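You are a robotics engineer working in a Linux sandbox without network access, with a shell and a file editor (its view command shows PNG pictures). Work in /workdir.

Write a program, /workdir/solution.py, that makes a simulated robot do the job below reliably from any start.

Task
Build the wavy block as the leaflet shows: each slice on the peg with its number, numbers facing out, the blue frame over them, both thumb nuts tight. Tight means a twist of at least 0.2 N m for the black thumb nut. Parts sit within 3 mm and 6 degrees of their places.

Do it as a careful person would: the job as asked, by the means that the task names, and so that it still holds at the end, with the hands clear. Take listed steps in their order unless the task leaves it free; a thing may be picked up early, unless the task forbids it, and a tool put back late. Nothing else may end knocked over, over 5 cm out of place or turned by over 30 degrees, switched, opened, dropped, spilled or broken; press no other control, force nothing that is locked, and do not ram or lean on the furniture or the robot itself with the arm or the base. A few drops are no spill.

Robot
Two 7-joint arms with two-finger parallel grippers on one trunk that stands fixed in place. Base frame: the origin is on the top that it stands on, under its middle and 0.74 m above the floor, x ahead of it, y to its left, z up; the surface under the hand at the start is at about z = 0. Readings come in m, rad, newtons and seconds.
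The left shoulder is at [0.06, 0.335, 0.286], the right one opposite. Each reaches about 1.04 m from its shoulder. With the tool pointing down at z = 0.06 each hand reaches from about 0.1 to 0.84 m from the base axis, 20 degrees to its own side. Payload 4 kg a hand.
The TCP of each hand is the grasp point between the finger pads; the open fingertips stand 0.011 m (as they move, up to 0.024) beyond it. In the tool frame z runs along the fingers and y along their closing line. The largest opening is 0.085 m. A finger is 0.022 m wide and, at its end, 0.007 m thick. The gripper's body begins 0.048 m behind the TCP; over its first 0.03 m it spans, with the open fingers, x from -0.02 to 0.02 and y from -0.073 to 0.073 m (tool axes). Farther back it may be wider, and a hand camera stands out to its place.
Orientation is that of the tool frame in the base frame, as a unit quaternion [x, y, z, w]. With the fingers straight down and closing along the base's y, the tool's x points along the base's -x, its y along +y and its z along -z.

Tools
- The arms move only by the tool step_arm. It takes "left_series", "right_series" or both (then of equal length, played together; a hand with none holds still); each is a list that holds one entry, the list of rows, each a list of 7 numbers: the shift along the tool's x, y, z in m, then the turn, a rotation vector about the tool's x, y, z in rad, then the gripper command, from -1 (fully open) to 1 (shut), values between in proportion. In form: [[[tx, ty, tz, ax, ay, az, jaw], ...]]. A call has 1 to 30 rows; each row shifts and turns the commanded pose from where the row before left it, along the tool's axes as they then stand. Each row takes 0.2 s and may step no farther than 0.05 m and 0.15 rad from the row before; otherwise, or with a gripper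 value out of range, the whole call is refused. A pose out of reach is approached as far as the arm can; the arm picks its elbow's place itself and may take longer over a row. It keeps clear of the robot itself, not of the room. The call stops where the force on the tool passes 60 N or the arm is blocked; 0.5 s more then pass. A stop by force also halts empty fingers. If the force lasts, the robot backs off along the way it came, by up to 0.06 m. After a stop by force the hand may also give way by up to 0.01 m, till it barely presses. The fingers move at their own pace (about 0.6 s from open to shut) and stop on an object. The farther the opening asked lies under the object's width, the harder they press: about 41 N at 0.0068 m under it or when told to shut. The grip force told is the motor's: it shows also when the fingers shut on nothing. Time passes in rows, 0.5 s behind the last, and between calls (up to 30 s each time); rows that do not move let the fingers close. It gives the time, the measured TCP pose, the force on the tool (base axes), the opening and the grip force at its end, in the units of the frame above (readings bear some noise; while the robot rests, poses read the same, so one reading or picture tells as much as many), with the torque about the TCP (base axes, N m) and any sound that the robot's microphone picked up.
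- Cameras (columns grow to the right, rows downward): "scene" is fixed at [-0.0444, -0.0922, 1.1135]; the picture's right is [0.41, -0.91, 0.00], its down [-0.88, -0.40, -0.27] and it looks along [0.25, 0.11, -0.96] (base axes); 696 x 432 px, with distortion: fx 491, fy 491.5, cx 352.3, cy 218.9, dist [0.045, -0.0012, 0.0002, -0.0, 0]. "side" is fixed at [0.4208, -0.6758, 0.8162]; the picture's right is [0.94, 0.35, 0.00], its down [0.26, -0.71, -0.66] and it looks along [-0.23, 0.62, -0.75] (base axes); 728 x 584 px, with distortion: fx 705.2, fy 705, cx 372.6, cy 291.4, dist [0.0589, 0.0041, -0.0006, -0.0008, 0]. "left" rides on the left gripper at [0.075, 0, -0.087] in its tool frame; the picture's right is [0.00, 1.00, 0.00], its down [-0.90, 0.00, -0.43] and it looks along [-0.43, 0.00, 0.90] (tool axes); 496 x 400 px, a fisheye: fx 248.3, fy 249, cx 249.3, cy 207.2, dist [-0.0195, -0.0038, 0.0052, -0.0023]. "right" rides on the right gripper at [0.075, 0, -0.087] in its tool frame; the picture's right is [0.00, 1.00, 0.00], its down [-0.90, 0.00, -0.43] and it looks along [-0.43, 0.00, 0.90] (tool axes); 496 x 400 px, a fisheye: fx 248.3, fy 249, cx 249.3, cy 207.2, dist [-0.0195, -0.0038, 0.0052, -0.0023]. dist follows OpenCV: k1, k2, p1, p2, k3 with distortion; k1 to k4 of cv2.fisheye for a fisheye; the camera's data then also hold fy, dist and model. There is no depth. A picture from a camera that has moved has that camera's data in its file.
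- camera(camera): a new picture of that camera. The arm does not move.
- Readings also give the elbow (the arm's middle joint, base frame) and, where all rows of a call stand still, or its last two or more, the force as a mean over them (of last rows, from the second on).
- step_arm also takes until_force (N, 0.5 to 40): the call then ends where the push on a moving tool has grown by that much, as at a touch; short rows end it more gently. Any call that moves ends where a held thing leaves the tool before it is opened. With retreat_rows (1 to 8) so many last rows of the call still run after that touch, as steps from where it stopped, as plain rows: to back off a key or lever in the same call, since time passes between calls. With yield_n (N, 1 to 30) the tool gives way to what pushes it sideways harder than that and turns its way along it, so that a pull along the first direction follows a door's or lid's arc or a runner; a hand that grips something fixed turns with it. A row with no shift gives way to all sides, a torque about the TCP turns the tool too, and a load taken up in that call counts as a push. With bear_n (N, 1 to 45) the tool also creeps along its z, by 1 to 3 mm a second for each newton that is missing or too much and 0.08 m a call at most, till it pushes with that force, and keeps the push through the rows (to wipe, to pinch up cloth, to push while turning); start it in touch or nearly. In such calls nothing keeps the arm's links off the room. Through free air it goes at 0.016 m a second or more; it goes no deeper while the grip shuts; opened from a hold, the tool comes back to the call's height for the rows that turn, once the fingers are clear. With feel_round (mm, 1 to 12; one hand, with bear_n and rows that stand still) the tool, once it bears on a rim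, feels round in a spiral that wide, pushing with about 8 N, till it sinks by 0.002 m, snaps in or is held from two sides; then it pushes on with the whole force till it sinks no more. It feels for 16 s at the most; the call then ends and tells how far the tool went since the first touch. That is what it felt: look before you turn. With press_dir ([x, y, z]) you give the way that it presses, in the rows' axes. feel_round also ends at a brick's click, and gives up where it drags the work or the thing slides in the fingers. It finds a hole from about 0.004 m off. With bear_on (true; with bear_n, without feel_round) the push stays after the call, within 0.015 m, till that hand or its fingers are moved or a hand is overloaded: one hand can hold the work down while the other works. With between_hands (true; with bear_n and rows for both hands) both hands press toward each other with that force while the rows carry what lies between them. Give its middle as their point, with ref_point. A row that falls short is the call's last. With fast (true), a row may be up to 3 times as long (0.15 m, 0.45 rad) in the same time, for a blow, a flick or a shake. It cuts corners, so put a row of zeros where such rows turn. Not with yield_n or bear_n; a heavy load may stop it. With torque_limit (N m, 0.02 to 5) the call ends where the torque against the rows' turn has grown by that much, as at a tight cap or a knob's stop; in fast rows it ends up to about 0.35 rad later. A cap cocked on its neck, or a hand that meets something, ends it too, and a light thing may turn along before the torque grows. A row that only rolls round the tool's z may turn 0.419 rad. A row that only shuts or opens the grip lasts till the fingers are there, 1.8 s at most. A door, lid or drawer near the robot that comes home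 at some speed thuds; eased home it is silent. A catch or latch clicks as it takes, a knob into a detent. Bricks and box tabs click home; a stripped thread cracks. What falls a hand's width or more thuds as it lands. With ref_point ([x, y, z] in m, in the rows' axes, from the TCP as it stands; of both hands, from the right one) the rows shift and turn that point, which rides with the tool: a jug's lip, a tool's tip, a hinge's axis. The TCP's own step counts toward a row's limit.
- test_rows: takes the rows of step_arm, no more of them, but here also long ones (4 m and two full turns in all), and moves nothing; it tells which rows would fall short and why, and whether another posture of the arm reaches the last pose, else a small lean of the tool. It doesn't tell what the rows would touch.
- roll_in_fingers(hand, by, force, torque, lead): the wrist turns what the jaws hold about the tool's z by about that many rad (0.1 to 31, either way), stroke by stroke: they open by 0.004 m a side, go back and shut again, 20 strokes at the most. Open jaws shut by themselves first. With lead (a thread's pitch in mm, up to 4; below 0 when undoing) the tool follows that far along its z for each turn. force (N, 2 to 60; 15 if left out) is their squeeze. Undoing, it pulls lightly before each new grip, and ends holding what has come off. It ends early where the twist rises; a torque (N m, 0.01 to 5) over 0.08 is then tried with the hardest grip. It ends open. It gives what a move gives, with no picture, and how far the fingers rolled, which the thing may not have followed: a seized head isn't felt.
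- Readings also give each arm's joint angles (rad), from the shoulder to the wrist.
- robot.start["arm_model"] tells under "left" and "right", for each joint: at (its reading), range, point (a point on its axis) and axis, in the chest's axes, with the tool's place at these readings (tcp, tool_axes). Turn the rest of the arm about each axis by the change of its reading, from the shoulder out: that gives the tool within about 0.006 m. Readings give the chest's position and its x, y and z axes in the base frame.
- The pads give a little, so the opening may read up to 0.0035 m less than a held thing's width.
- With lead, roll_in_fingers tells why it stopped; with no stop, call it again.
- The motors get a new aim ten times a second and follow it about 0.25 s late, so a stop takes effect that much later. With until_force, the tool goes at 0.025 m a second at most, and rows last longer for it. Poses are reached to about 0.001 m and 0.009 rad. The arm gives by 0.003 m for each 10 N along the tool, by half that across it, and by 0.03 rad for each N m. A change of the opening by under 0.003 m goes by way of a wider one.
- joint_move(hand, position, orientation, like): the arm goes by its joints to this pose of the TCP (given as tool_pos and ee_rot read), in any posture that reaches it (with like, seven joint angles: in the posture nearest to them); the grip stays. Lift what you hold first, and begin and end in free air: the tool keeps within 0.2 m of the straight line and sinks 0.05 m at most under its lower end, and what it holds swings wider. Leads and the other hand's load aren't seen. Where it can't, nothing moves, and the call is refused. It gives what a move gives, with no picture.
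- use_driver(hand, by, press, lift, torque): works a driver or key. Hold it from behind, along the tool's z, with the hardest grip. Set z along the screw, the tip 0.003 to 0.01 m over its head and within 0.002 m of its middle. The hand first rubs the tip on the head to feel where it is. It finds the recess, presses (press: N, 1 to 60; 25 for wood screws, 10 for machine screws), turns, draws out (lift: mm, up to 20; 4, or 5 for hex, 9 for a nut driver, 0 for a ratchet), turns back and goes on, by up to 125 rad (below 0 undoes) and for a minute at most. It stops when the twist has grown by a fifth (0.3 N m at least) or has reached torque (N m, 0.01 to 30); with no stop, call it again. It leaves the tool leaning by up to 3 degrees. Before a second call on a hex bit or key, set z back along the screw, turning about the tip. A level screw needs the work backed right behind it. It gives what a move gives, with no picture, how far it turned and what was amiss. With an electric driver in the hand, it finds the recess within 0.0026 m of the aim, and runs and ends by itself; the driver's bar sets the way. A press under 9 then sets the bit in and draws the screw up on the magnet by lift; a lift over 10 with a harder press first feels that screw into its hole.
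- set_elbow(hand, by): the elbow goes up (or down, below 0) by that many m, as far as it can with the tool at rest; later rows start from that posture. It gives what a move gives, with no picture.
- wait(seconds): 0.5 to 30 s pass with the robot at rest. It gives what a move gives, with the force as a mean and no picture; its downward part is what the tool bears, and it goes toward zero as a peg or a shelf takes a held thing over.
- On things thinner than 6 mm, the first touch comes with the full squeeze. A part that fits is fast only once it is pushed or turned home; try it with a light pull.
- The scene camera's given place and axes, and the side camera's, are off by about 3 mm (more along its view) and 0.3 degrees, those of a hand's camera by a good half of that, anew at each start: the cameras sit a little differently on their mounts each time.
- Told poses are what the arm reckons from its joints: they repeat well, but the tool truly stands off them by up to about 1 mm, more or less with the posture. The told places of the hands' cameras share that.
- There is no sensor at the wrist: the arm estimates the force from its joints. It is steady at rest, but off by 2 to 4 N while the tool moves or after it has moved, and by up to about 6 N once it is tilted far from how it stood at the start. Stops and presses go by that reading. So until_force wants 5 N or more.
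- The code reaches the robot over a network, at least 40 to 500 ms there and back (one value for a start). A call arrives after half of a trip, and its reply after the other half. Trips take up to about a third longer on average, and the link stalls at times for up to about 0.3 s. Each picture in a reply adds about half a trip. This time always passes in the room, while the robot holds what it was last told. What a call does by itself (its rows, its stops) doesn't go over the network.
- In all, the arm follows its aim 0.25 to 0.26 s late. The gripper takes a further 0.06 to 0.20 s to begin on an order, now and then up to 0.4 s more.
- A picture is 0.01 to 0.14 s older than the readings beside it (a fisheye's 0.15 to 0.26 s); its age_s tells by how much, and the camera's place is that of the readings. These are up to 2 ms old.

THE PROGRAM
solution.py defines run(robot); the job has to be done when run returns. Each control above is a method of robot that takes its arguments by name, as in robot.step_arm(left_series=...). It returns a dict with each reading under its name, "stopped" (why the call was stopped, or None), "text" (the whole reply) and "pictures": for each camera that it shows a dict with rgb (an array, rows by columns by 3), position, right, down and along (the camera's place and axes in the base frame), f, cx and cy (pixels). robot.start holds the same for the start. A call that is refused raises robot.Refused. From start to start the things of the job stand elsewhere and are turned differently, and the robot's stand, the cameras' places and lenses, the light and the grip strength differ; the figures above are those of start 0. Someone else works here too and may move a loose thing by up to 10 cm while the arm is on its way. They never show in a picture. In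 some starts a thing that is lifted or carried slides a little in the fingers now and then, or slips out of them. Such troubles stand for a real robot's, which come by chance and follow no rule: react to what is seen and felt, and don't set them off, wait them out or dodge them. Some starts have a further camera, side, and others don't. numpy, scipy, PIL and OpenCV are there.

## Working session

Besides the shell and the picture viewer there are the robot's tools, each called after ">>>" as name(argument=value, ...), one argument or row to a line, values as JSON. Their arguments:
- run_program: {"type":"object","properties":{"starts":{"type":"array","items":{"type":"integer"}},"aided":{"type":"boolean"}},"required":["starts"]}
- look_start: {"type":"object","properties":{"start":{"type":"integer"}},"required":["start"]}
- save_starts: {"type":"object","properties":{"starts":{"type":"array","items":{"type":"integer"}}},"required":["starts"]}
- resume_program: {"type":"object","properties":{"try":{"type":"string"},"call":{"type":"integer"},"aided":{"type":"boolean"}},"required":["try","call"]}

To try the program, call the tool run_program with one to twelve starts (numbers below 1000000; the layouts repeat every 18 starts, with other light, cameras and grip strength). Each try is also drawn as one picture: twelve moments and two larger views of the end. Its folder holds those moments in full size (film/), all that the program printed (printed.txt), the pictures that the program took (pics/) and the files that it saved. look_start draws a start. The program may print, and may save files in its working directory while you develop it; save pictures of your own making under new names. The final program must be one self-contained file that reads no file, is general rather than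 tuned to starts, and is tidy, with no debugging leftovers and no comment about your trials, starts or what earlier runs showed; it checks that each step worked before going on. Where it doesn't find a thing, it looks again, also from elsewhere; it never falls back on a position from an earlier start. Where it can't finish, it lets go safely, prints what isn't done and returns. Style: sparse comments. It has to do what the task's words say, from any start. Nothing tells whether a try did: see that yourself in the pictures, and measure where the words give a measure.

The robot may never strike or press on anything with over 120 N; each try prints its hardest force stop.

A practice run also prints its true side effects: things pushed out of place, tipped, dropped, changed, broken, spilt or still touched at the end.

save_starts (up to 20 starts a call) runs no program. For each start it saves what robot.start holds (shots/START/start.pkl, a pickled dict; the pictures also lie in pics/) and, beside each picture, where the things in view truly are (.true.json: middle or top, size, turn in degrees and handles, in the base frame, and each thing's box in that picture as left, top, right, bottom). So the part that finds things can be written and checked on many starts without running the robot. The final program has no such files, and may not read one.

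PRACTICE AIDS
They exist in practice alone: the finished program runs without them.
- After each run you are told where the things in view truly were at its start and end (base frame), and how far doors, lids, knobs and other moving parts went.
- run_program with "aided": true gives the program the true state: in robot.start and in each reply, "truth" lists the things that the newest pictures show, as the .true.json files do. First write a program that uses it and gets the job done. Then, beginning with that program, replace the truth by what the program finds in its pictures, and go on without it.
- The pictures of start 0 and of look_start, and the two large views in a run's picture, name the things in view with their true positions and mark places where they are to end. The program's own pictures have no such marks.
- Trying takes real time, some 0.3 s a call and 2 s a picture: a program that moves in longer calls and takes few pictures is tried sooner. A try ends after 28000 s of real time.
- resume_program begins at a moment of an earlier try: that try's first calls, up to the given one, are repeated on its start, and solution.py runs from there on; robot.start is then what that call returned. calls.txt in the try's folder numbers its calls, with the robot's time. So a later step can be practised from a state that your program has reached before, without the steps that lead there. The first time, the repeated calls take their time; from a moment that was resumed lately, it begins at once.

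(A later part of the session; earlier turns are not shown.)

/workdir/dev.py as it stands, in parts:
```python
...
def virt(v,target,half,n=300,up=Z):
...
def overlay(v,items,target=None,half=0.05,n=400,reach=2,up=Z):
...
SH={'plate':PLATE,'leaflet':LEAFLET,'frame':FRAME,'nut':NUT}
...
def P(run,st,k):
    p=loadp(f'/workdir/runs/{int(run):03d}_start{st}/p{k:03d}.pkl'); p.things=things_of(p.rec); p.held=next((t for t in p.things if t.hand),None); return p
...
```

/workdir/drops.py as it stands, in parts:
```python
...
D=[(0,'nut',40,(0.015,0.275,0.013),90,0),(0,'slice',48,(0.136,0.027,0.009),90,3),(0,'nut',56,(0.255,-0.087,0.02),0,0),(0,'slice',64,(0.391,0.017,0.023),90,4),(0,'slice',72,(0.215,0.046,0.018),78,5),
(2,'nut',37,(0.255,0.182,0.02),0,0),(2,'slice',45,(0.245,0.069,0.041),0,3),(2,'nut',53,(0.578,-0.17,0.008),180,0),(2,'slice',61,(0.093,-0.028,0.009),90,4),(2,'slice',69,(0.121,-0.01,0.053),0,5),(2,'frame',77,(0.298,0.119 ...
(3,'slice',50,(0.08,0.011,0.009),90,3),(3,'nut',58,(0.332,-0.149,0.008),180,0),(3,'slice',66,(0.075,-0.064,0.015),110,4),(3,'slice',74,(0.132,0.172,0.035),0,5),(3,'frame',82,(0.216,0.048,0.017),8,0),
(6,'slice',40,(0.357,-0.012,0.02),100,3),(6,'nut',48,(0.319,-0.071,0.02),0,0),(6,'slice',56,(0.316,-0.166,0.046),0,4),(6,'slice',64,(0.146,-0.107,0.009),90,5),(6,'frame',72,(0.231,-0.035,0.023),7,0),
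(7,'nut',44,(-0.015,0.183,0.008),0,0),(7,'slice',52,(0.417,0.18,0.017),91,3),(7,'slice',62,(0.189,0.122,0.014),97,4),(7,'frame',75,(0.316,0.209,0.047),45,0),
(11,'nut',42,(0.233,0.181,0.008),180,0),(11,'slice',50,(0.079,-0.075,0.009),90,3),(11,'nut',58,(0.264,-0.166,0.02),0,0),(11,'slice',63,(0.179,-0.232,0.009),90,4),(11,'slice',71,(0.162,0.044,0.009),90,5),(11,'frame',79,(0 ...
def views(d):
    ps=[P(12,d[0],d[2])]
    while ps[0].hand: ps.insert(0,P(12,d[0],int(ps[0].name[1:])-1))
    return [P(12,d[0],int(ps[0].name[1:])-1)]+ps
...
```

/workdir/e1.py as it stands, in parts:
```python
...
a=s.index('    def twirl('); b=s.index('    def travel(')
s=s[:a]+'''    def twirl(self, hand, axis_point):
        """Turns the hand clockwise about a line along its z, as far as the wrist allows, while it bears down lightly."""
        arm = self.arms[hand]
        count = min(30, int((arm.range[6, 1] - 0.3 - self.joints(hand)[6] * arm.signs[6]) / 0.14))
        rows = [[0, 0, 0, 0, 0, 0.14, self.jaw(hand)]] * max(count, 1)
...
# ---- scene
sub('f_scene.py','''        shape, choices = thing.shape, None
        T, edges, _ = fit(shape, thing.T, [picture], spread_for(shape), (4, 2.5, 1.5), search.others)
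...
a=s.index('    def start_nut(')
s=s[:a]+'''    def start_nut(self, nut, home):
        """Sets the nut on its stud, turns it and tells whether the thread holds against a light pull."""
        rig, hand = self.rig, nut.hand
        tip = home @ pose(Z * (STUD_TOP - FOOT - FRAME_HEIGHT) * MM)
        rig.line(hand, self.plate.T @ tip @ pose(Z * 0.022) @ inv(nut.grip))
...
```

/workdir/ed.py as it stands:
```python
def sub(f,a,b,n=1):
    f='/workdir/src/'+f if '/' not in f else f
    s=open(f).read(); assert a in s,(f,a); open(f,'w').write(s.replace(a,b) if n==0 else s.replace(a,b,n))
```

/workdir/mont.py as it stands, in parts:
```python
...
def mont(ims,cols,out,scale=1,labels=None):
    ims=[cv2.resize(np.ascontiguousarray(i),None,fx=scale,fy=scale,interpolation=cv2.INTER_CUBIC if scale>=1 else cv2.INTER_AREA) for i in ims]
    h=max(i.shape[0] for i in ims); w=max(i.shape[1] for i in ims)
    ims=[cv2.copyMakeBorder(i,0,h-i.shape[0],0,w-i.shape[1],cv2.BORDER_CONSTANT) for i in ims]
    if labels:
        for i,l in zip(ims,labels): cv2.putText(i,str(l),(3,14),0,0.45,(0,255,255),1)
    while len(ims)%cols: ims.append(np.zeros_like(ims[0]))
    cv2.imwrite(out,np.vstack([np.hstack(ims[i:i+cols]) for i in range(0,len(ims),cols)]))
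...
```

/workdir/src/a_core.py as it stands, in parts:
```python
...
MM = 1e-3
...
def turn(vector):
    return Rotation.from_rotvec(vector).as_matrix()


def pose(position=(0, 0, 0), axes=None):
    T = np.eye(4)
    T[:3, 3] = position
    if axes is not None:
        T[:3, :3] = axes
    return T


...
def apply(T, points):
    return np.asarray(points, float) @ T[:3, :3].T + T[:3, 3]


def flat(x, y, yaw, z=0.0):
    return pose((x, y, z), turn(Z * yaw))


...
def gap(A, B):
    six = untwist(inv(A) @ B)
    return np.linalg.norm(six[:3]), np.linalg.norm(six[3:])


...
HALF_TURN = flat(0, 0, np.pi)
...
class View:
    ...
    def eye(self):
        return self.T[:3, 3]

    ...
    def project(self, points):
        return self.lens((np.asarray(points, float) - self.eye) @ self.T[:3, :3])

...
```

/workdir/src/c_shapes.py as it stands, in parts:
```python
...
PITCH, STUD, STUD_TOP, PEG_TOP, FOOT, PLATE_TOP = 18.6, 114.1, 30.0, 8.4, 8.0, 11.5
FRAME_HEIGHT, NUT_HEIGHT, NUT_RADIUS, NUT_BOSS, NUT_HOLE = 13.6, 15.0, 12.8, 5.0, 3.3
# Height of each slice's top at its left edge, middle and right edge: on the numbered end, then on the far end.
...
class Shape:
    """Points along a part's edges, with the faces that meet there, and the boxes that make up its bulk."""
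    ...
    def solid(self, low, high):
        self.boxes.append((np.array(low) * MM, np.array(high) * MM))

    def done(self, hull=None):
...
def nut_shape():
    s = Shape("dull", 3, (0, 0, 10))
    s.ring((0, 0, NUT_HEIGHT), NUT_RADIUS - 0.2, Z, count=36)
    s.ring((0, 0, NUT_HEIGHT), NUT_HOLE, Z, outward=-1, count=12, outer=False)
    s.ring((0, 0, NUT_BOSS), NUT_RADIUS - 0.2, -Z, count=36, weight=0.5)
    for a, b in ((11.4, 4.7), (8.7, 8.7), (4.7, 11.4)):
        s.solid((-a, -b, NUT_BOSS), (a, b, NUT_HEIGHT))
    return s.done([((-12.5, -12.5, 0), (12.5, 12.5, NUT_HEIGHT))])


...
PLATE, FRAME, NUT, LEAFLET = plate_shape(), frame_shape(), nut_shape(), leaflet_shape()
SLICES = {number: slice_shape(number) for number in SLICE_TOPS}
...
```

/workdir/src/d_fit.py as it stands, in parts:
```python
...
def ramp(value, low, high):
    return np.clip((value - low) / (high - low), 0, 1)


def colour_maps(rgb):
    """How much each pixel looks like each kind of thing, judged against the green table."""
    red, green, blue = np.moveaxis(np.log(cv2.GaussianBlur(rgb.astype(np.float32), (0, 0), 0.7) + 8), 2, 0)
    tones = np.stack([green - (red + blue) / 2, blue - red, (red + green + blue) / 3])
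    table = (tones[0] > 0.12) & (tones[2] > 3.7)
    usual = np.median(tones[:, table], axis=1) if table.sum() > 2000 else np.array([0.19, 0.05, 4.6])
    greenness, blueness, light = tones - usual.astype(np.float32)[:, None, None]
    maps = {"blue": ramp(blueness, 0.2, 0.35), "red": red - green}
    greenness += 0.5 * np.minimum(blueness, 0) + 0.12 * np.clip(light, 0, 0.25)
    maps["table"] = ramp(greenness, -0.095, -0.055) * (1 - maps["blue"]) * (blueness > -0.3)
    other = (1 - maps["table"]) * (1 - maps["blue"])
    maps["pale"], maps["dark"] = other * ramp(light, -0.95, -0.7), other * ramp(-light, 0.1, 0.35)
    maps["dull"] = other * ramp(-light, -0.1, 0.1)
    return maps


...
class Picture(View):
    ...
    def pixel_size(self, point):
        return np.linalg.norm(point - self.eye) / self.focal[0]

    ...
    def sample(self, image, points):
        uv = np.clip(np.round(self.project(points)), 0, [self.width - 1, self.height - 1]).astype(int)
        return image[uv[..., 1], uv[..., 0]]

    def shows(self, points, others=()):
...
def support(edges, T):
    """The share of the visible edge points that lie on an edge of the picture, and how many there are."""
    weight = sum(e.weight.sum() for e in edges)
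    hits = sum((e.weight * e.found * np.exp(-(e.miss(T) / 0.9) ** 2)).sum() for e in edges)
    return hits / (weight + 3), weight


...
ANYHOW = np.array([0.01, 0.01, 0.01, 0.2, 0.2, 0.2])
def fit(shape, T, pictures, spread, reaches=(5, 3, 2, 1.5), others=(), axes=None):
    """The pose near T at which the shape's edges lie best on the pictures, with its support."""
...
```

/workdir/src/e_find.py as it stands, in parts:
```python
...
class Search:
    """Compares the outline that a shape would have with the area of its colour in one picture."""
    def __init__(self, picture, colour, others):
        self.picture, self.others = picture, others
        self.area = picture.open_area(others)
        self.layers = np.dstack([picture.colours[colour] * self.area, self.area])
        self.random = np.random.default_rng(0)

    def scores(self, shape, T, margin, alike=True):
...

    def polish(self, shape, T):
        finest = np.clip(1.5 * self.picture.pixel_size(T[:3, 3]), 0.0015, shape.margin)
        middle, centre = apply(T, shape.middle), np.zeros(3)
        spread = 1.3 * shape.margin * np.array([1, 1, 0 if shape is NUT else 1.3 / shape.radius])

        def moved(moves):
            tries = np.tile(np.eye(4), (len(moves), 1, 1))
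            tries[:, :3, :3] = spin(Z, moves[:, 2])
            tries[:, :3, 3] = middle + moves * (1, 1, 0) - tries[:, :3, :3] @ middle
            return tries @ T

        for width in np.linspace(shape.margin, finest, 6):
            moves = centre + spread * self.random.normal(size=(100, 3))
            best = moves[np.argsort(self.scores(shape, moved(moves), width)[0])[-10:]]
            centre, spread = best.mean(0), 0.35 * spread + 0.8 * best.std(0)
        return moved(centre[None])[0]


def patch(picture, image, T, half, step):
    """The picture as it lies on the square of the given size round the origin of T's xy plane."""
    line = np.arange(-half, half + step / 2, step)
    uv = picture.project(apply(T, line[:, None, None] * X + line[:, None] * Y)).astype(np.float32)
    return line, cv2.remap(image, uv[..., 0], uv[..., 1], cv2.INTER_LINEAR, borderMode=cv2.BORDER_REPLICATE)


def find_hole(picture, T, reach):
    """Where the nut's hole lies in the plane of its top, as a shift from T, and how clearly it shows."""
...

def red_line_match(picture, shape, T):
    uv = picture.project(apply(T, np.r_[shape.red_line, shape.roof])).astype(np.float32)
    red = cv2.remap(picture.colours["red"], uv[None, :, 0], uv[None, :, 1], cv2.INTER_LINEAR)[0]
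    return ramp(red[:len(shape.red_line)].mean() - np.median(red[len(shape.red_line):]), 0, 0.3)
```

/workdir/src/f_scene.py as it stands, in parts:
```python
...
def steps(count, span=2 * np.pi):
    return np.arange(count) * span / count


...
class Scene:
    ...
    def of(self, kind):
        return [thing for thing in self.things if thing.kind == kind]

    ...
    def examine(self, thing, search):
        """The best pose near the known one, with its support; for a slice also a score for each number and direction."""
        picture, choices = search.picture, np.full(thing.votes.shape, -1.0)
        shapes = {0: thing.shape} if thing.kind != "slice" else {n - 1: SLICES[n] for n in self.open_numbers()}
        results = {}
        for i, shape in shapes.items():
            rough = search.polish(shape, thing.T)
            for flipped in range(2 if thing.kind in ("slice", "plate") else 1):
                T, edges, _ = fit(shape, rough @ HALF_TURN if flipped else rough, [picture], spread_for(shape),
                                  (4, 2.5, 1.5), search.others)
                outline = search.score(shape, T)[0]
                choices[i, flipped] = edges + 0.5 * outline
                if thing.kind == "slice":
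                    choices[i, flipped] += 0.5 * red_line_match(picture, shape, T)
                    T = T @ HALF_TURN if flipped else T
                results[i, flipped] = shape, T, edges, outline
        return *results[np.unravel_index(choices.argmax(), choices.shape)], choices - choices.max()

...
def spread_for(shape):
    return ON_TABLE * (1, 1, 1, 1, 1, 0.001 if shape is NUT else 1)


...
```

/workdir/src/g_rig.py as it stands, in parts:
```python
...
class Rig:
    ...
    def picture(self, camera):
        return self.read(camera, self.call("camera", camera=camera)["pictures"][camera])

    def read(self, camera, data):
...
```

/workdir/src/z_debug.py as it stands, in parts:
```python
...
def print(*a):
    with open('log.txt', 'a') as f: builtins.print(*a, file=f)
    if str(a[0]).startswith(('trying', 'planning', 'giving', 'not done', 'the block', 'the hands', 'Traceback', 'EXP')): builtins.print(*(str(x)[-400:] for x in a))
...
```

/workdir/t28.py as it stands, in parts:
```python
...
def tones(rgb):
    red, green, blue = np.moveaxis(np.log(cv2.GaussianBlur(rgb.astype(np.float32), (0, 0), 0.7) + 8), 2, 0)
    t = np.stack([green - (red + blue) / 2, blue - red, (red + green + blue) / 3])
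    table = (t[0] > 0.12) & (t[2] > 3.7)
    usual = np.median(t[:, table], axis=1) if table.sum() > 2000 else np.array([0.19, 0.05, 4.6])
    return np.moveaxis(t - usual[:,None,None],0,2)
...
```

View /workdir/v/a.png

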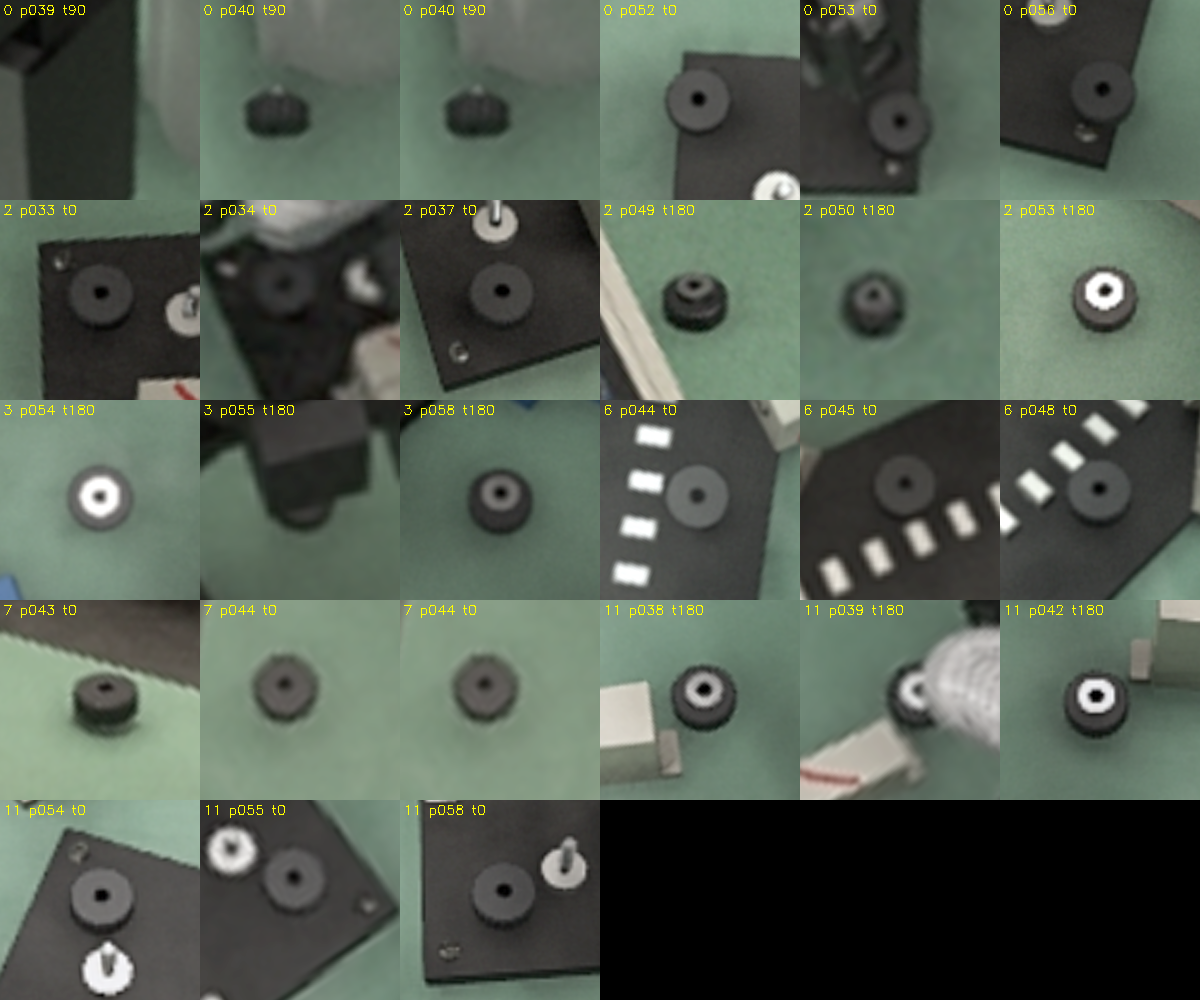

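View /workdir/v/b.png

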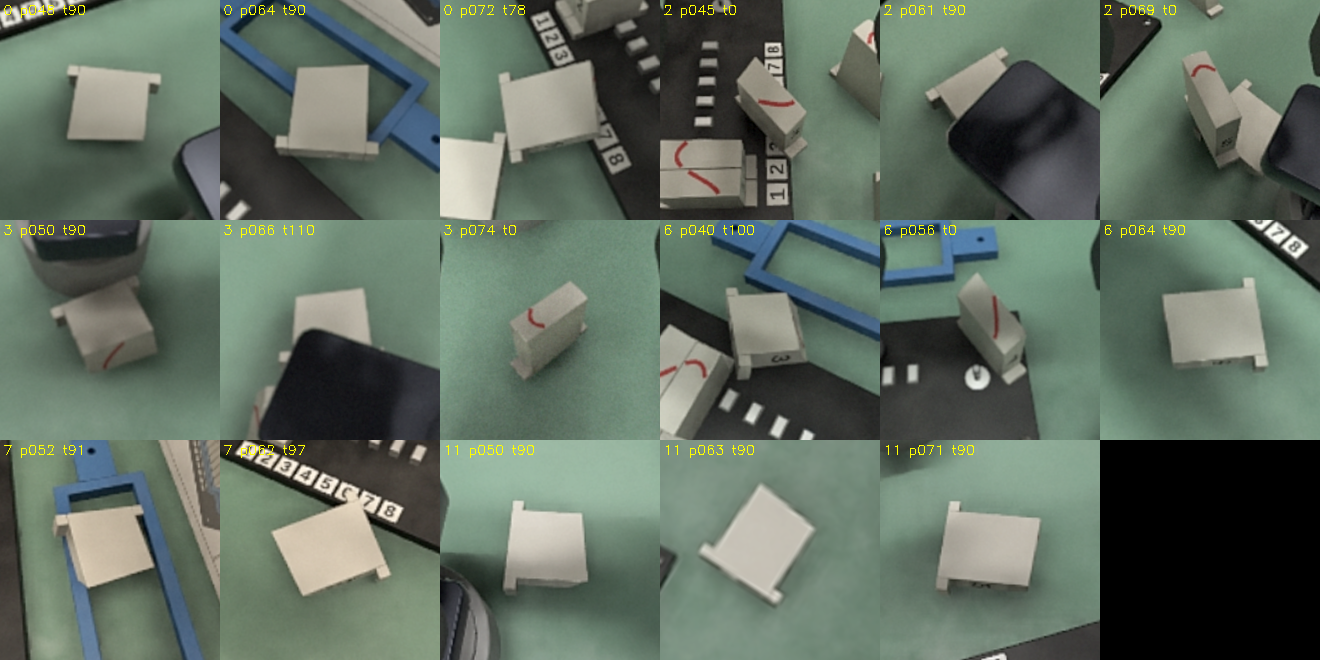

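```bash
cd /workdir; cat > t29.py <<'E'
from drops import *
exec(open('t28.py').read().split('for st in')[0].split('from dev import *')[1])
for st in (0,2,3,6,7,11):
    N=[]
    for k in range(4,30):
        p=P(12,st,k); tn=tones(p.rgb)
        pl=[t for t in p.things if t.kind=='plate'][0]
        pts=apply(pl.T,[(x,y,0) for x in np.linspace(-0.14,0.14,15) for y in (-0.025,0.03,0.045)])
        s=p.shows(pts,[(o.shape,o.T) for o in p.things if o is not pl])
        N+=list(p.sample(tn,pts[s]))
    N=np.array(N)
    print(st,len(N),'plate blue',np.percentile(N[:,1],[2,10,50,98]).round(2),'light',np.percentile(N[:,2],[2,50,90,98]).round(2))
ims=[]
import copy
for d in D:
    if d[1]=='slice':
        p=views(d)[-1]; tn=tones(p.rgb); other=(1-p.colours['table'])*(1-p.colours['blue'])
        w=other*ramp(tn[...,2]-4*tn[...,1],0.0,0.25)
        q=copy.copy(p); q.rgb=(255*np.dstack([p.colours['pale'],w,w])).astype(np.uint8)
        ims.append(virt(q,d[3],0.08,200)[0])
mont(ims,6,'v/a.png')
E
python3 t29.py; grep -h -B6 "skipped nut" runs/012_start[67]/log.txt | cut -c1-220
```

```text
0 697 plate blue [-0.18 -0.16 -0.13 -0.1 ] light [-1.71 -1.06 -0.76 -0.6 ]
2 662 plate blue [-0.19 -0.16 -0.13 -0.08] light [-1.66 -1.05 -0.76 -0.65]
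3 609 plate blue [-0.19 -0.17 -0.13 -0.08] light [-1.56 -1.09 -0.83 -0.67]
6 662 plate blue [-0.17 -0.15 -0.13 -0.1 ] light [-1.68 -1.04 -0.7  -0.54]
7 775 plate blue [-0.18 -0.16 -0.13 -0.1 ] light [-1.55 -1.04 -0.79 -0.66]
11 577 plate blue [-0.17 -0.16 -0.13 -0.1 ] light [-1.6  -1.04 -0.77 -0.63]
   #71 146.8 step_arm right  p=[0.133, 0.0351, 0.0452] F=[1.7, -0.1, 0.9] w=0.0449 q7=-1.901  
   picture p031 right (#72) cpu=19
     follow nut(0.133,0.036,-0) moved [0.2 0.6 0.1 | 0.0 -0.0 -0.0] there=True support 0.28
   #73 148.3 step_arm right {'until_force': 10} p=[0.1334, 0.0357, 0.0278] F=[0.5, -0.5, 1.3] w=0.0449 q7=-1.899  
   picture p032 right (#74) cpu=19
     follow nut(0.133,0.036,-0) moved [0.0 0.0 0.0 | 0.0 0.0 0.0] there=False support 0.24
EXP skipped nut Changed('the nut has moved')
--
   #130 285.1 joint_move left  p=[0.3187, 0.4248, 0.1176] F=[0.4, -1.5, -0.7] w=0.0449 q7=0.873  
   picture p053 left (#131) cpu=34
     follow nut(0.323,0.422,0) moved [4.1 -2.5 0.0 | -0.0 -0.0 0.0] there=True support 0.68
   #132 286.9 step_arm left  p=[0.3225, 0.4218, 0.0452] F=[-0.2, 0.2, 1.2] w=0.0449 q7=0.85  
   picture p054 left (#133) cpu=34
     follow nut(0.323,0.422,0) moved [0.0 0.0 0.0 | 0.0 0.0 0.0] there=False support 0.03
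EXP skipped nut Changed('the nut has moved')
```

View /workdir/v/a.png

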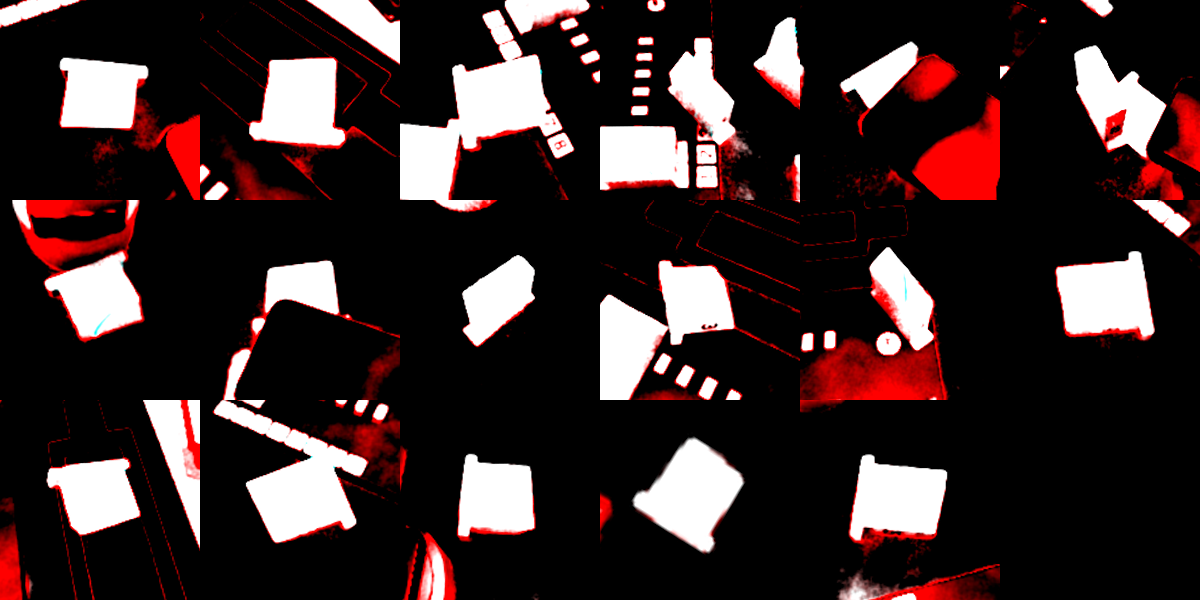

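```bash
cd /workdir; python3 - <<'E'
from ed import sub
sub('c_shapes.py','''    s.ring((0, 0, NUT_BOSS), NUT_RADIUS - 0.2, -Z, count=36, weight=0.5)
''','''    s.ring((0, 0, NUT_BOSS), NUT_RADIUS - 0.2, -Z, count=36, weight=0.5)
    s.ring((0, 0, 0), BOSS_RADIUS, -Z, outer=False)
    s.ring((0, 0, 0), NUT_HOLE - 0.3, -Z, outward=-1, count=12, outer=False)
    s.solid((-5, -5, 0), (5, 5, NUT_BOSS))
''')
sub('c_shapes.py','FRAME_HEIGHT, NUT_HEIGHT, NUT_RADIUS, NUT_BOSS, NUT_HOLE = 13.6, 15.0, 12.8, 5.0, 3.3','FRAME_HEIGHT, NUT_HEIGHT, NUT_RADIUS, NUT_HOLE, NUT_BOSS, BOSS_RADIUS = 13.6, 15.0, 12.8, 3.3, 5.0, 7.5')
sub('d_fit.py','''    other = (1 - maps["table"]) * (1 - maps["blue"])
''','''    maps["other"] = other = (1 - maps["table"]) * (1 - maps["blue"])
''')
sub('d_fit.py','''    maps["dull"] = other * ramp(-light, -0.1, 0.1)
''','''    maps["dull"], maps["wood"] = other * ramp(-light, -0.1, 0.1), other * ramp(light - 4 * blueness, 0, 0.25)
''')
s=open('src/e_find.py').read()
a=s.index('    def polish(self'); b=s.index('def patch(')
s=s[:a].rstrip()+'''


def polish(shape, T, searches, play):
    """Shifts and turns the shape, each way in proportion to the play, until its outline fits the pictures best."""
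    finest = np.clip(1.5 * min(s.picture.pixel_size(T[:3, 3]) for s in searches), 0.0015, shape.margin)
    middle, centre, random = apply(T, shape.middle), np.zeros(6), np.random.default_rng(0)
    spread = 1.3 * shape.margin * np.repeat([1, 1.3 / shape.radius], 3) * play

    def moved(moves):
        tries = np.tile(np.eye(4), (len(moves), 1, 1))
        tries[:, :3, :3] = turn(moves[:, 3:])
        tries[:, :3, 3] = middle + moves[:, :3] - tries[:, :3, :3] @ middle
        return tries @ T

    for width in np.linspace(shape.margin, finest, 3 + np.count_nonzero(play)):
        moves = centre + spread * random.normal(size=(100, 6))
        tries = moved(moves)
        best = moves[np.argsort(sum(s.scores(shape, tries, width)[0] for s in searches))[-10:]]
        centre, spread = best.mean(0), 0.35 * spread + 0.8 * best.std(0)
    return moved(centre[None])[0]


'''+s[b:]
s=s.replace("        self.random = np.random.default_rng(0)\n","")
s=s.replace('''def red_line_match(''','''def boss_shows(picture, T):
    """Whether the face of the nut that is turned up has the bright ring that belongs underneath."""
    line, image = patch(picture, np.log(picture.rgb.astype(np.float32).mean(2) + 5),
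                        pose(apply(T, NUT.middle) + Z * NUT.middle[2]), 0.012, 0.0004)
    radius = np.hypot(line[:, None], line) / MM
    ring, disc = np.abs(radius - 5.3) < 1.2, np.abs(radius - 10) < 1.2
    return np.median(image[ring]) - np.median(image[disc]) > 0.25


def red_line_match(''')
open('src/e_find.py','w').write(s)
sub('f_scene.py','rough = search.polish(shape, thing.T)','rough = polish(shape, thing.T, [search], (1, 1, 0, 0, 0, shape is not NUT))')
E
cat > src/f_tumbled.py <<'E'
# ---------------------------------------------------------------- things that have fallen

# For each kind: its colour, the kinds that could be taken for it or hide it, and its ways to rest, as turns in degrees.
FALLEN = {"slice": ("wood", ("slice", "leaflet"), [(0, 0, 0), (0, 90, 0), (100, 0, 0), (180, 0, 0)]),
          "frame": ("blue", ("slice", "leaflet"), [(0, 0, 0), (0, 8, 0), (20, 0, 0), (45, 0, 0)]),
          "nut": ("other", ("slice", "leaflet", "plate", "nut"), [(0, 0, 0), (0, 180, 0), (0, 90, 0), (0, 42, 0)])}
LEVELS = np.array([0, PLATE_TOP, PLATE_TOP + FOOT + FRAME_HEIGHT]) * MM


def resting(shape, axes):
    """The shape turned to the given axes and standing on the table at the origin."""
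    return pose(-Z * (shape.points @ axes[2]).min(), axes)


class Hunt:
    """Finds a thing of one kind and one of the given shapes, however it lies and whatever it lies on."""

    def __init__(self, scene, kind, shapes):
        self.scene, self.kind, self.shapes = scene, kind, shapes
        self.colour, self.masked, turns = FALLEN[kind]
        self.rests = turn(np.radians(turns))

    def search(self, picture):
        return Search(picture, self.colour, [(t.shape, t.T) for t in self.scene.things if t.kind in self.masked])

    def guesses(self, search, bounds):
        """Scores, shapes and rough poses, the best first."""
        found = []
        for shape, axes in itertools.product(self.shapes, self.rests):
            yaws = steps(1 if shape is NUT and level(pose(axes=axes)) else 48 if shape is FRAME else 24)
            T, scores = search.guesses(shape, resting(shape, axes), yaws, bounds)
            found += [(scores[i], shape, T[i]) for i in np.argsort(-scores)[:150] if scores[i] > 0.5]
        return sorted(found, key=lambda guess: -guess[0])

    def nuts_on_plate(self, picture, bounds):
        """A nut's colour does not stand out from the plate, but its hole does."""
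        found, others = [], self.scene.others()
        for z, x, y in itertools.product(LEVELS[1:] - LEVELS[1], np.arange(-0.15, 0.151, 0.015), np.arange(-0.0525, 0.06, 0.015)):
            T = self.scene.of("plate")[0].T @ pose((x, y, z))
            hole = apply(T, [Z * NUT_HEIGHT * MM])
            if within(hole, bounds)[0] and picture.pixel_size(hole[0]) < 0.0013 and picture.shows(hole, others)[0]:
                shift, contrast = find_hole(picture, T, (0.008, 0.008))
                if contrast > 0.3:
                    T = T @ pose(shift)
                    T = upside_down(T) if boss_shows(picture, T) else T
                    T, edges, _ = fit(NUT, T, [picture], spread_for(NUT), (2, 1.5), others)
                    found += [(0.3 + edges, NUT, T)] * bool(edges > 0.25)
        return found

    def clues(self, picture):
        """Places worth a closer look, the likeliest first."""
        search, bounds = self.search(picture), self.scene.table
        found = [(search.score(shape, T)[0], shape, T) for _, shape, T in self.guesses(search, bounds)[:200]]
        found += self.nuts_on_plate(picture, bounds) if self.kind == "nut" else []
        places = []
        for score, shape, T in sorted(found, key=lambda guess: -guess[0]):
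            place = apply(T, shape.middle)
            if score > 0.58 and all(np.linalg.norm(place - other) > 0.04 for _, other in places):
                places.append((score, place))
        return places

    def locate(self, pictures, place):
        """The thing near the place, from close pictures, with its support."""
        searches, others = [self.search(p) for p in pictures], self.scene.others()
        bounds = place[:2] + [[-0.05], [0.05]]
        rough = []
        for search in searches:
            starts = []
            for _, shape, T in self.guesses(search, bounds):
                if len(starts) < 5 and all(other is not shape or gap(T, known)[1] > 0.5 for other, known in starts):
                    starts.append((shape, T))
            rough += [(shape, polish(shape, T, searches, (1.3, 1.3, 2, 1, 1, 1))) for shape, T in starts]
            rough += [guess[1:] for guess in self.nuts_on_plate(search.picture, bounds)] if self.kind == "nut" else []
        results = []
        for shape, T in rough:
            for T in (T, T @ HALF_TURN)[:1 + (self.kind == "slice")]:
                T, edges = self.settle(shape, T, pictures, others)
                outline = np.mean([search.score(shape, T)[0] for search in searches])
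                results.append((edges + 0.5 * outline, edges, outline, shape, T))
        return max(results, key=lambda result: result[0], default=None)

    def settle(self, shape, T, pictures, others):
        """Fits the shape freely, and then as resting flat where that does about as well."""
        T, edges, _ = fit(shape, T, pictures, ANYHOW, others=others)
        up = min([axes[2] * (sx, sy, 1) for axes in self.rests for sx in (1, -1) for sy in (1, -1)], key=lambda up: -up @ T[2, :3])
        return T, edges
E
cat >> src/f_scene.py <<'E'


def level(T):
    return abs(T[2, 2]) > 0.95


def upside_down(T):
    return T @ pose(Z * NUT_HEIGHT * MM, turn(Y * np.pi))


def within(points, bounds):
    return ((points[:, :2] > bounds[0]) & (points[:, :2] < bounds[1])).all(1)
E
cat > t30.py <<'E'
from drops import *
ims=[];lab=[]
sel=sys.argv[1:] 
for d in D:
    if sel and d[1] not in sel and str(d[0])+'_'+str(d[2]) not in sel: continue
    v=views(d); sc=Scene(); sc.things=v[-1].things; sc.table=v[-1].rec['table']
    h=Hunt(sc,d[1],[SLICES[d[5]] if d[5] else SH[d[1]]])
    t0=time.time(); out=''
    for p in v[:3]:
        cl=h.clues(p)
        out+=' |'+' '.join(('*' if np.linalg.norm(c[:2]-d[3][:2])<0.04 else '')+f'{s:.2f}' for s,c in cl)
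    t1=time.time()
    close=v[2:] or v
    r=h.locate(close,np.array(d[3])+(0.01,-0.01,0))
    if r:
        T=r[4]; e=(apply(T,r[3].middle)-d[3])*1000
        print(d[0],d[2],d[1],f'n={len(close)} edges {r[1]:.2f} outline {r[2]:.2f} err {e.round(0)} tilt {np.degrees(np.arccos(T[2,2])):.0f}/{d[4]} t={t1-t0:.0f},{time.time()-t1:.0f}',out)
        ims.append(overlay(close[-1],[(r[3],T)],d[3],{'nut':0.03,'slice':0.06,'frame':0.14}[d[1]],220)); lab.append(f'{d[0]} {d[2]}')
    else: print(d[:3],'NONE',out)
mont(ims,6,'v/a.png',1,lab)
E
python3 t30.py
```

```text
0 40 nut n=2 edges 0.69 outline 0.52 err [-4. 37. -3.] tilt 93/90 t=5,0  |0.84 0.84 0.74 0.73 0.73 0.72 0.72 0.71 0.69 0.69 0.67 0.66 0.65 |0.87 *0.83 0.83 0.81 0.80 0.79 0.79 0.78 0.78 0.78 0.78 0.78 0.78 0.75 0.74 0.74 0.74 0.72 0.72 0.72 0.69 0.66 0.65
0 48 slice n=3 edges 0.70 outline 0.75 err [-1. -0.  1.] tilt 90/90 t=3,3  |*0.75 0.67 0.61 |*0.87 0.69 0.66 0.66 |*0.65
0 56 nut n=3 edges 0.73 outline 0.21 err [ 2. -1.  1.] tilt 5/0 t=8,2  |*0.96 0.93 0.89 0.79 0.78 0.77 0.76 0.74 0.74 0.73 0.72 0.72 0.71 0.71 0.71 0.69 0.68 0.67 0.66 |0.87 0.85 0.84 0.83 0.82 0.81 0.81 0.79 0.79 0.78 0.78 0.77 0.76 0.74 0.74 0.72 0.72 0.70 0.69 0.68 0.66 0.65 |0.90 0.90 *0.87 0.86 0.85 0.82 0.79 0.74 0.72 0.72 0.71 0.71 0.61 0.59
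0 64 slice n=3 edges 0.74 outline 0.83 err [0. 0. 1.] tilt 89/90 t=2,2  |0.76 *0.67 0.61 |0.88 0.68 |0.72 *0.67 *0.59
0 72 slice n=3 edges 0.74 outline 0.76 err [ 2. -1.  1.] tilt 77/78 t=3,2  |*0.71 0.64 *0.62 0.62 0.61 |0.80 0.74 *0.68 0.64 |*0.68 0.62 0.62 0.61
2 37 nut n=3 edges 0.77 outline 0.00 err [ 1. -0.  0.] tilt 4/0 t=7,4  |*0.98 0.82 0.81 0.77 0.76 0.74 0.72 0.71 0.69 |0.78 0.77 0.77 0.76 0.76 0.76 0.76 0.76 0.75 0.75 0.74 0.73 0.73 0.72 0.72 0.71 0.71 |*0.91 0.83 0.82 0.82 0.78 0.74 0.74 0.71 0.70 0.68 0.68 0.68 0.65
2 45 slice n=3 edges 0.71 outline 0.77 err [-0. -1. -1.] tilt 0/0 t=1,2  |*0.74 0.61 |*0.78 0.74 0.72 *0.70 0.70 0.69 0.63 *0.63 0.62 0.60 |*0.68
2 53 nut n=3 edges 0.59 outline 0.82 err [ 0.  1. -3.] tilt 15/180 t=5,1  |1.05 0.85 0.84 0.82 0.81 0.79 0.79 *0.79 0.75 0.73 0.71 0.71 0.70 0.69 0.63 0.60 |*0.83 0.80 0.77 0.77 0.77 0.77 0.76 0.76 0.76 0.75 0.75 0.74 0.74 0.70 0.69 0.66 0.63 |0.90 0.84 0.80 *0.71 0.71
2 61 slice n=3 edges 0.72 outline 0.68 err [-0. -0.  0.] tilt 91/90 t=1,2  |*0.81 0.68 0.62 0.59 |*0.78 0.77 0.68 0.67 |*0.75
2 69 slice n=3 edges 0.65 outline 0.71 err [-0. -0.  1.] tilt 0/0 t=2,2  |*0.73 0.64 0.61 |*0.71 0.60 |0.69 *0.69 0.65
2 77 frame n=3 edges 0.83 outline 0.89 err [0. 1. 1.] tilt 8/8 t=2,2  |*0.64 | |*0.65
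3 50 slice n=3 edges 0.75 outline 0.73 err [-1. -0.  0.] tilt 90/90 t=2,2  |0.79 0.77 0.75 0.72 0.71 |0.81 *0.78 0.66 0.65 0.65 0.63 0.61 0.61 |*0.62
3 58 nut n=3 edges 0.54 outline 0.95 err [-0. -0. -3.] tilt 12/180 t=4,1  |*0.87 0.84 0.83 0.83 0.79 0.79 0.78 0.72 0.71 0.71 0.71 0.69 0.66 |0.84 0.80 0.80 0.78 0.76 0.76 0.76 0.74 0.72 0.72 |*0.91 0.84 0.83 0.83 0.80 0.79 0.77 0.73 0.71 0.66 0.66 0.59
3 66 slice n=3 edges 0.83 outline 0.71 err [-1. -0.  1.] tilt 110/110 t=2,2  |*0.69 0.67 |0.83 *0.77 0.70 0.65 |*0.65
3 74 slice n=3 edges 0.74 outline 0.95 err [-0. -0.  0.] tilt 0/0 t=2,2  |*0.79 0.66 0.63 0.62 0.62 0.61 |*0.92 0.81 0.79 |*0.66 0.60
3 82 frame n=3 edges 0.85 outline 0.94 err [-0. -1.  1.] tilt 8/8 t=3,2  |*0.80 |*0.84 |*0.61
6 40 slice n=3 edges 0.75 outline 0.81 err [ 1. -0.  2.] tilt 101/100 t=2,2  |*0.73 0.66 0.65 0.65 |0.83 *0.81 0.69 0.65 |*0.66
6 48 nut n=3 edges 0.76 outline 0.00 err [-1.  1.  2.] tilt 4/0 t=8,5  |0.83 0.83 0.82 0.80 *0.79 0.76 0.76 0.76 0.75 0.73 0.72 0.72 0.71 0.71 0.69 0.69 0.67 |0.96 0.80 0.80 0.78 0.77 |*0.83 0.79 0.74 0.71 0.71 0.68 0.68 0.64 0.60 0.59
6 56 slice n=3 edges 0.78 outline 0.83 err [-1. -0.  1.] tilt 0/0 t=2,3  |0.78 0.77 0.74 *0.73 0.65 0.61 |0.74 0.70 0.69 |*0.72 0.61
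6 64 slice n=3 edges 0.78 outline 0.82 err [ 1. -0.  2.] tilt 90/90 t=3,3  |0.79 0.68 0.67 *0.62 0.61 |0.83 0.72 |*0.62 0.62
6 72 frame n=3 edges 0.86 outline 0.94 err [1. 0. 2.] tilt 7/7 t=3,2  |*0.67 |*0.74 |*0.65
7 44 nut n=2 edges 0.56 outline 0.87 err [-6.  3.  5.] tilt 57/0 t=2,1  |*0.86 0.86 0.85 0.81 0.74 0.72 0.71 0.71 0.71 0.69 0.68 0.66 0.61 |*0.94 0.81 0.80 0.79 0.78 0.78 0.76 0.76 0.69 0.65
7 52 slice n=3 edges 0.76 outline 0.82 err [-1.  1. -1.] tilt 91/91 t=2,3  |0.60 |0.81 0.76 *0.76 0.67 0.62 |*0.68
7 62 slice n=3 edges 0.68 outline 0.82 err [-1.  1. -1.] tilt 98/97 t=2,3  |*0.70 0.65 0.63 |*0.81 0.78 *0.76 0.69 |*0.69 0.60 0.58
7 75 frame n=3 edges 0.73 outline 0.84 err [ 0. -0. -1.] tilt 45/45 t=2,2  |0.59 | |
11 42 nut n=3 edges 0.55 outline 0.93 err [ 1.  1. -2.] tilt 19/180 t=6,1  |*0.93 0.80 0.77 0.74 0.71 0.70 0.69 0.68 |0.81 0.81 0.81 0.81 0.78 0.78 0.78 0.75 0.74 0.73 |0.83 0.81 0.81 0.80 *0.79 0.75 0.71 0.66 0.65 0.63
11 50 slice n=3 edges 0.73 outline 0.74 err [ 1.  1. -0.] tilt 92/90 t=2,3  |0.86 0.76 0.75 0.71 *0.67 |*0.82 *0.73 0.72 0.67 0.64 |*0.70
11 58 nut n=3 edges 0.74 outline 0.00 err [ 1.  1. -1.] tilt 4/0 t=9,3  |*0.96 0.85 0.79 0.78 0.77 0.76 0.76 0.72 0.71 0.70 0.70 0.69 0.67 0.64 0.63 0.62 |0.91 0.84 0.81 0.81 0.81 0.80 0.80 0.80 0.79 0.78 0.78 0.78 0.77 0.77 0.77 0.76 |0.90 *0.86 0.82 0.81 0.77 0.75 0.73 0.72 0.71 0.71 0.71 0.70 *0.65 0.63
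11 63 slice n=2 edges 0.55 outline 0.49 err [ -8.  -5. -17.] tilt 7/90 t=2,1  | |0.84 0.77 *0.76 0.75 0.70 0.59
11 71 slice n=3 edges 0.71 outline 0.74 err [ 2.  1. -0.] tilt 90/90 t=2,3  |*0.64 0.59 |0.77 0.66 |
11 79 frame n=3 edges 0.88 outline 0.94 err [1. 0. 0.] tilt 0/0 t=3,2  |*0.71 | |*0.67
```

```bash
cd /workdir; cat > t31.py <<'E'
from drops import *
ims=[]
for i in (2,7,12,25):
    d=D[i]; v=views(d); sc=Scene(); sc.things=v[-1].things; sc.table=v[-1].rec['table']
    h=Hunt(sc,d[1],[SLICES[d[5]] if d[5] else SH[d[1]]])
    for p in v[:2]:
        im=np.ascontiguousarray(p.rgb[:,:,::-1]).copy(); a=h.search(p).area
        im[a==0]=im[a==0]*0.6+(60,0,60)
        for s,c in h.clues(p):
            u=tuple(np.int32(p.project(c))); cv2.circle(im,u,9,(0,255,255),1); cv2.putText(im,f'{s*100:.0f}',(u[0]+8,u[1]),0,0.4,(0,255,255))
        ims.append(im)
mont(ims[:4],2,'v/a.png',1)
E
python3 t31.py
```

```text
(no output)
```

View /workdir/v/a.png

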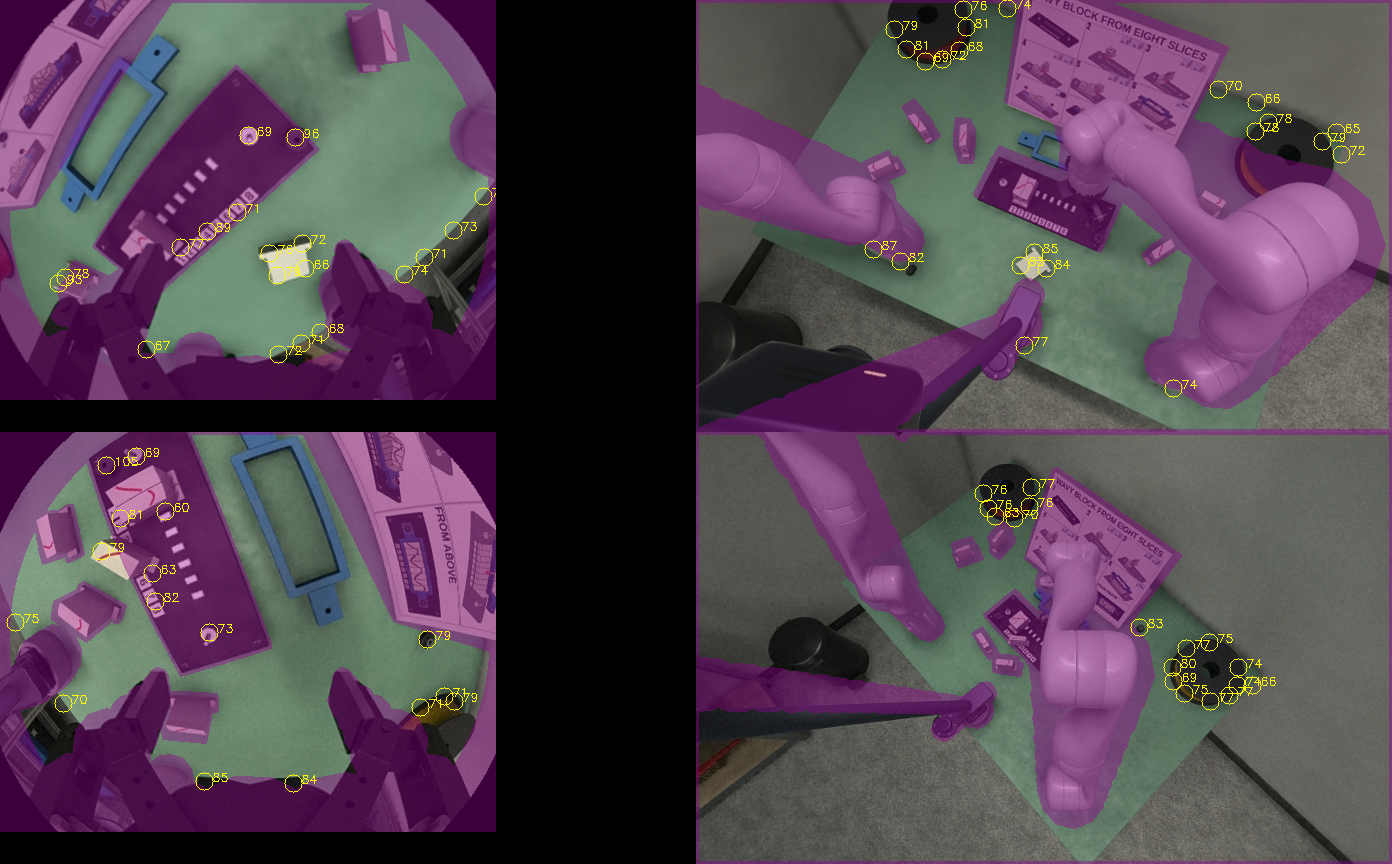

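```bash
cd /workdir; cat > t31.py <<'E'
from drops import *
ims=[]
for i in (7,12,25):
    d=D[i]; v=views(d)[2:]
    T=upside_down(flat(d[3][0],d[3][1],0))
    T,e,_=fit(NUT,T,v,spread_for(NUT),(3,2,1.5))
    print(e,apply(T,NUT.middle),[boss_shows(p,upside_down(T)) for p in v])
    # separate rings
    for name,(z,r,face,o) in dict(boss=(0,7.5,-Z,1),hole=(0,3,-Z,-1),upper=(5,12.6,-Z,1),lower=(15,12.6,Z,1)).items():
        best=[]
        for dz in np.arange(-4,4.1,0.5):
            for dr in np.arange(-1.5,1.6,0.25):
                s=Shape('dull',3,(0,0,0)); s.ring((0,0,z+dz),r+dr,face,outward=o,count=30); s.solid((-8.7,-8.7,5.5),(8.7,8.7,14.5)); s=s.done()
                best.append((support([p.edges(s,T,1.5) for p in v],T)[0],z+dz,r+dr))
        print('  ',name,np.array(max(best)))
    for p in v: ims.append(overlay(p,[(NUT,T)],d[3],0.02,300))
mont(ims,5,'v/a.png',1)
for i in (2,5,17,27):
    d=D[i]; print([boss_shows(p,flat(d[3][0],d[3][1],0,0.0115)) for p in views(d)[2:]])
E
python3 t31.py
```

```text
0.6769093133752027 [ 0.5786 -0.1686  0.0079] [np.True_, np.True_, np.True_]
   boss [ 0.8672 -0.5     6.75  ]
   hole [ 0.8032 -0.5     3.25  ]
   upper [ 0.7163  3.     12.6   ]
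   lower [ 0.8402 13.     13.35  ]
0.6664959790981504 [ 0.332  -0.1491  0.0078] [np.True_, np.True_, np.True_]
   boss [ 0.9231 -0.5     6.75  ]
   hole [0.919 0.    3.   ]
   upper [ 0.7324  8.     14.1   ]
   lower [ 0.895 13.    13.35 ]
0.5893264685625537 [0.2342 0.1818 0.0075] [np.True_, np.True_, np.True_]
   boss [ 0.8299 -0.5     6.75  ]
   hole [0.7808 0.     3.25  ]
   upper [ 0.6757  2.5    12.6   ]
   lower [ 0.6958 14.5    13.1   ]
[np.False_, np.False_, np.False_]
[np.False_, np.False_, np.False_]
[np.False_, np.False_, np.False_]
[np.False_, np.False_, np.False_]
```

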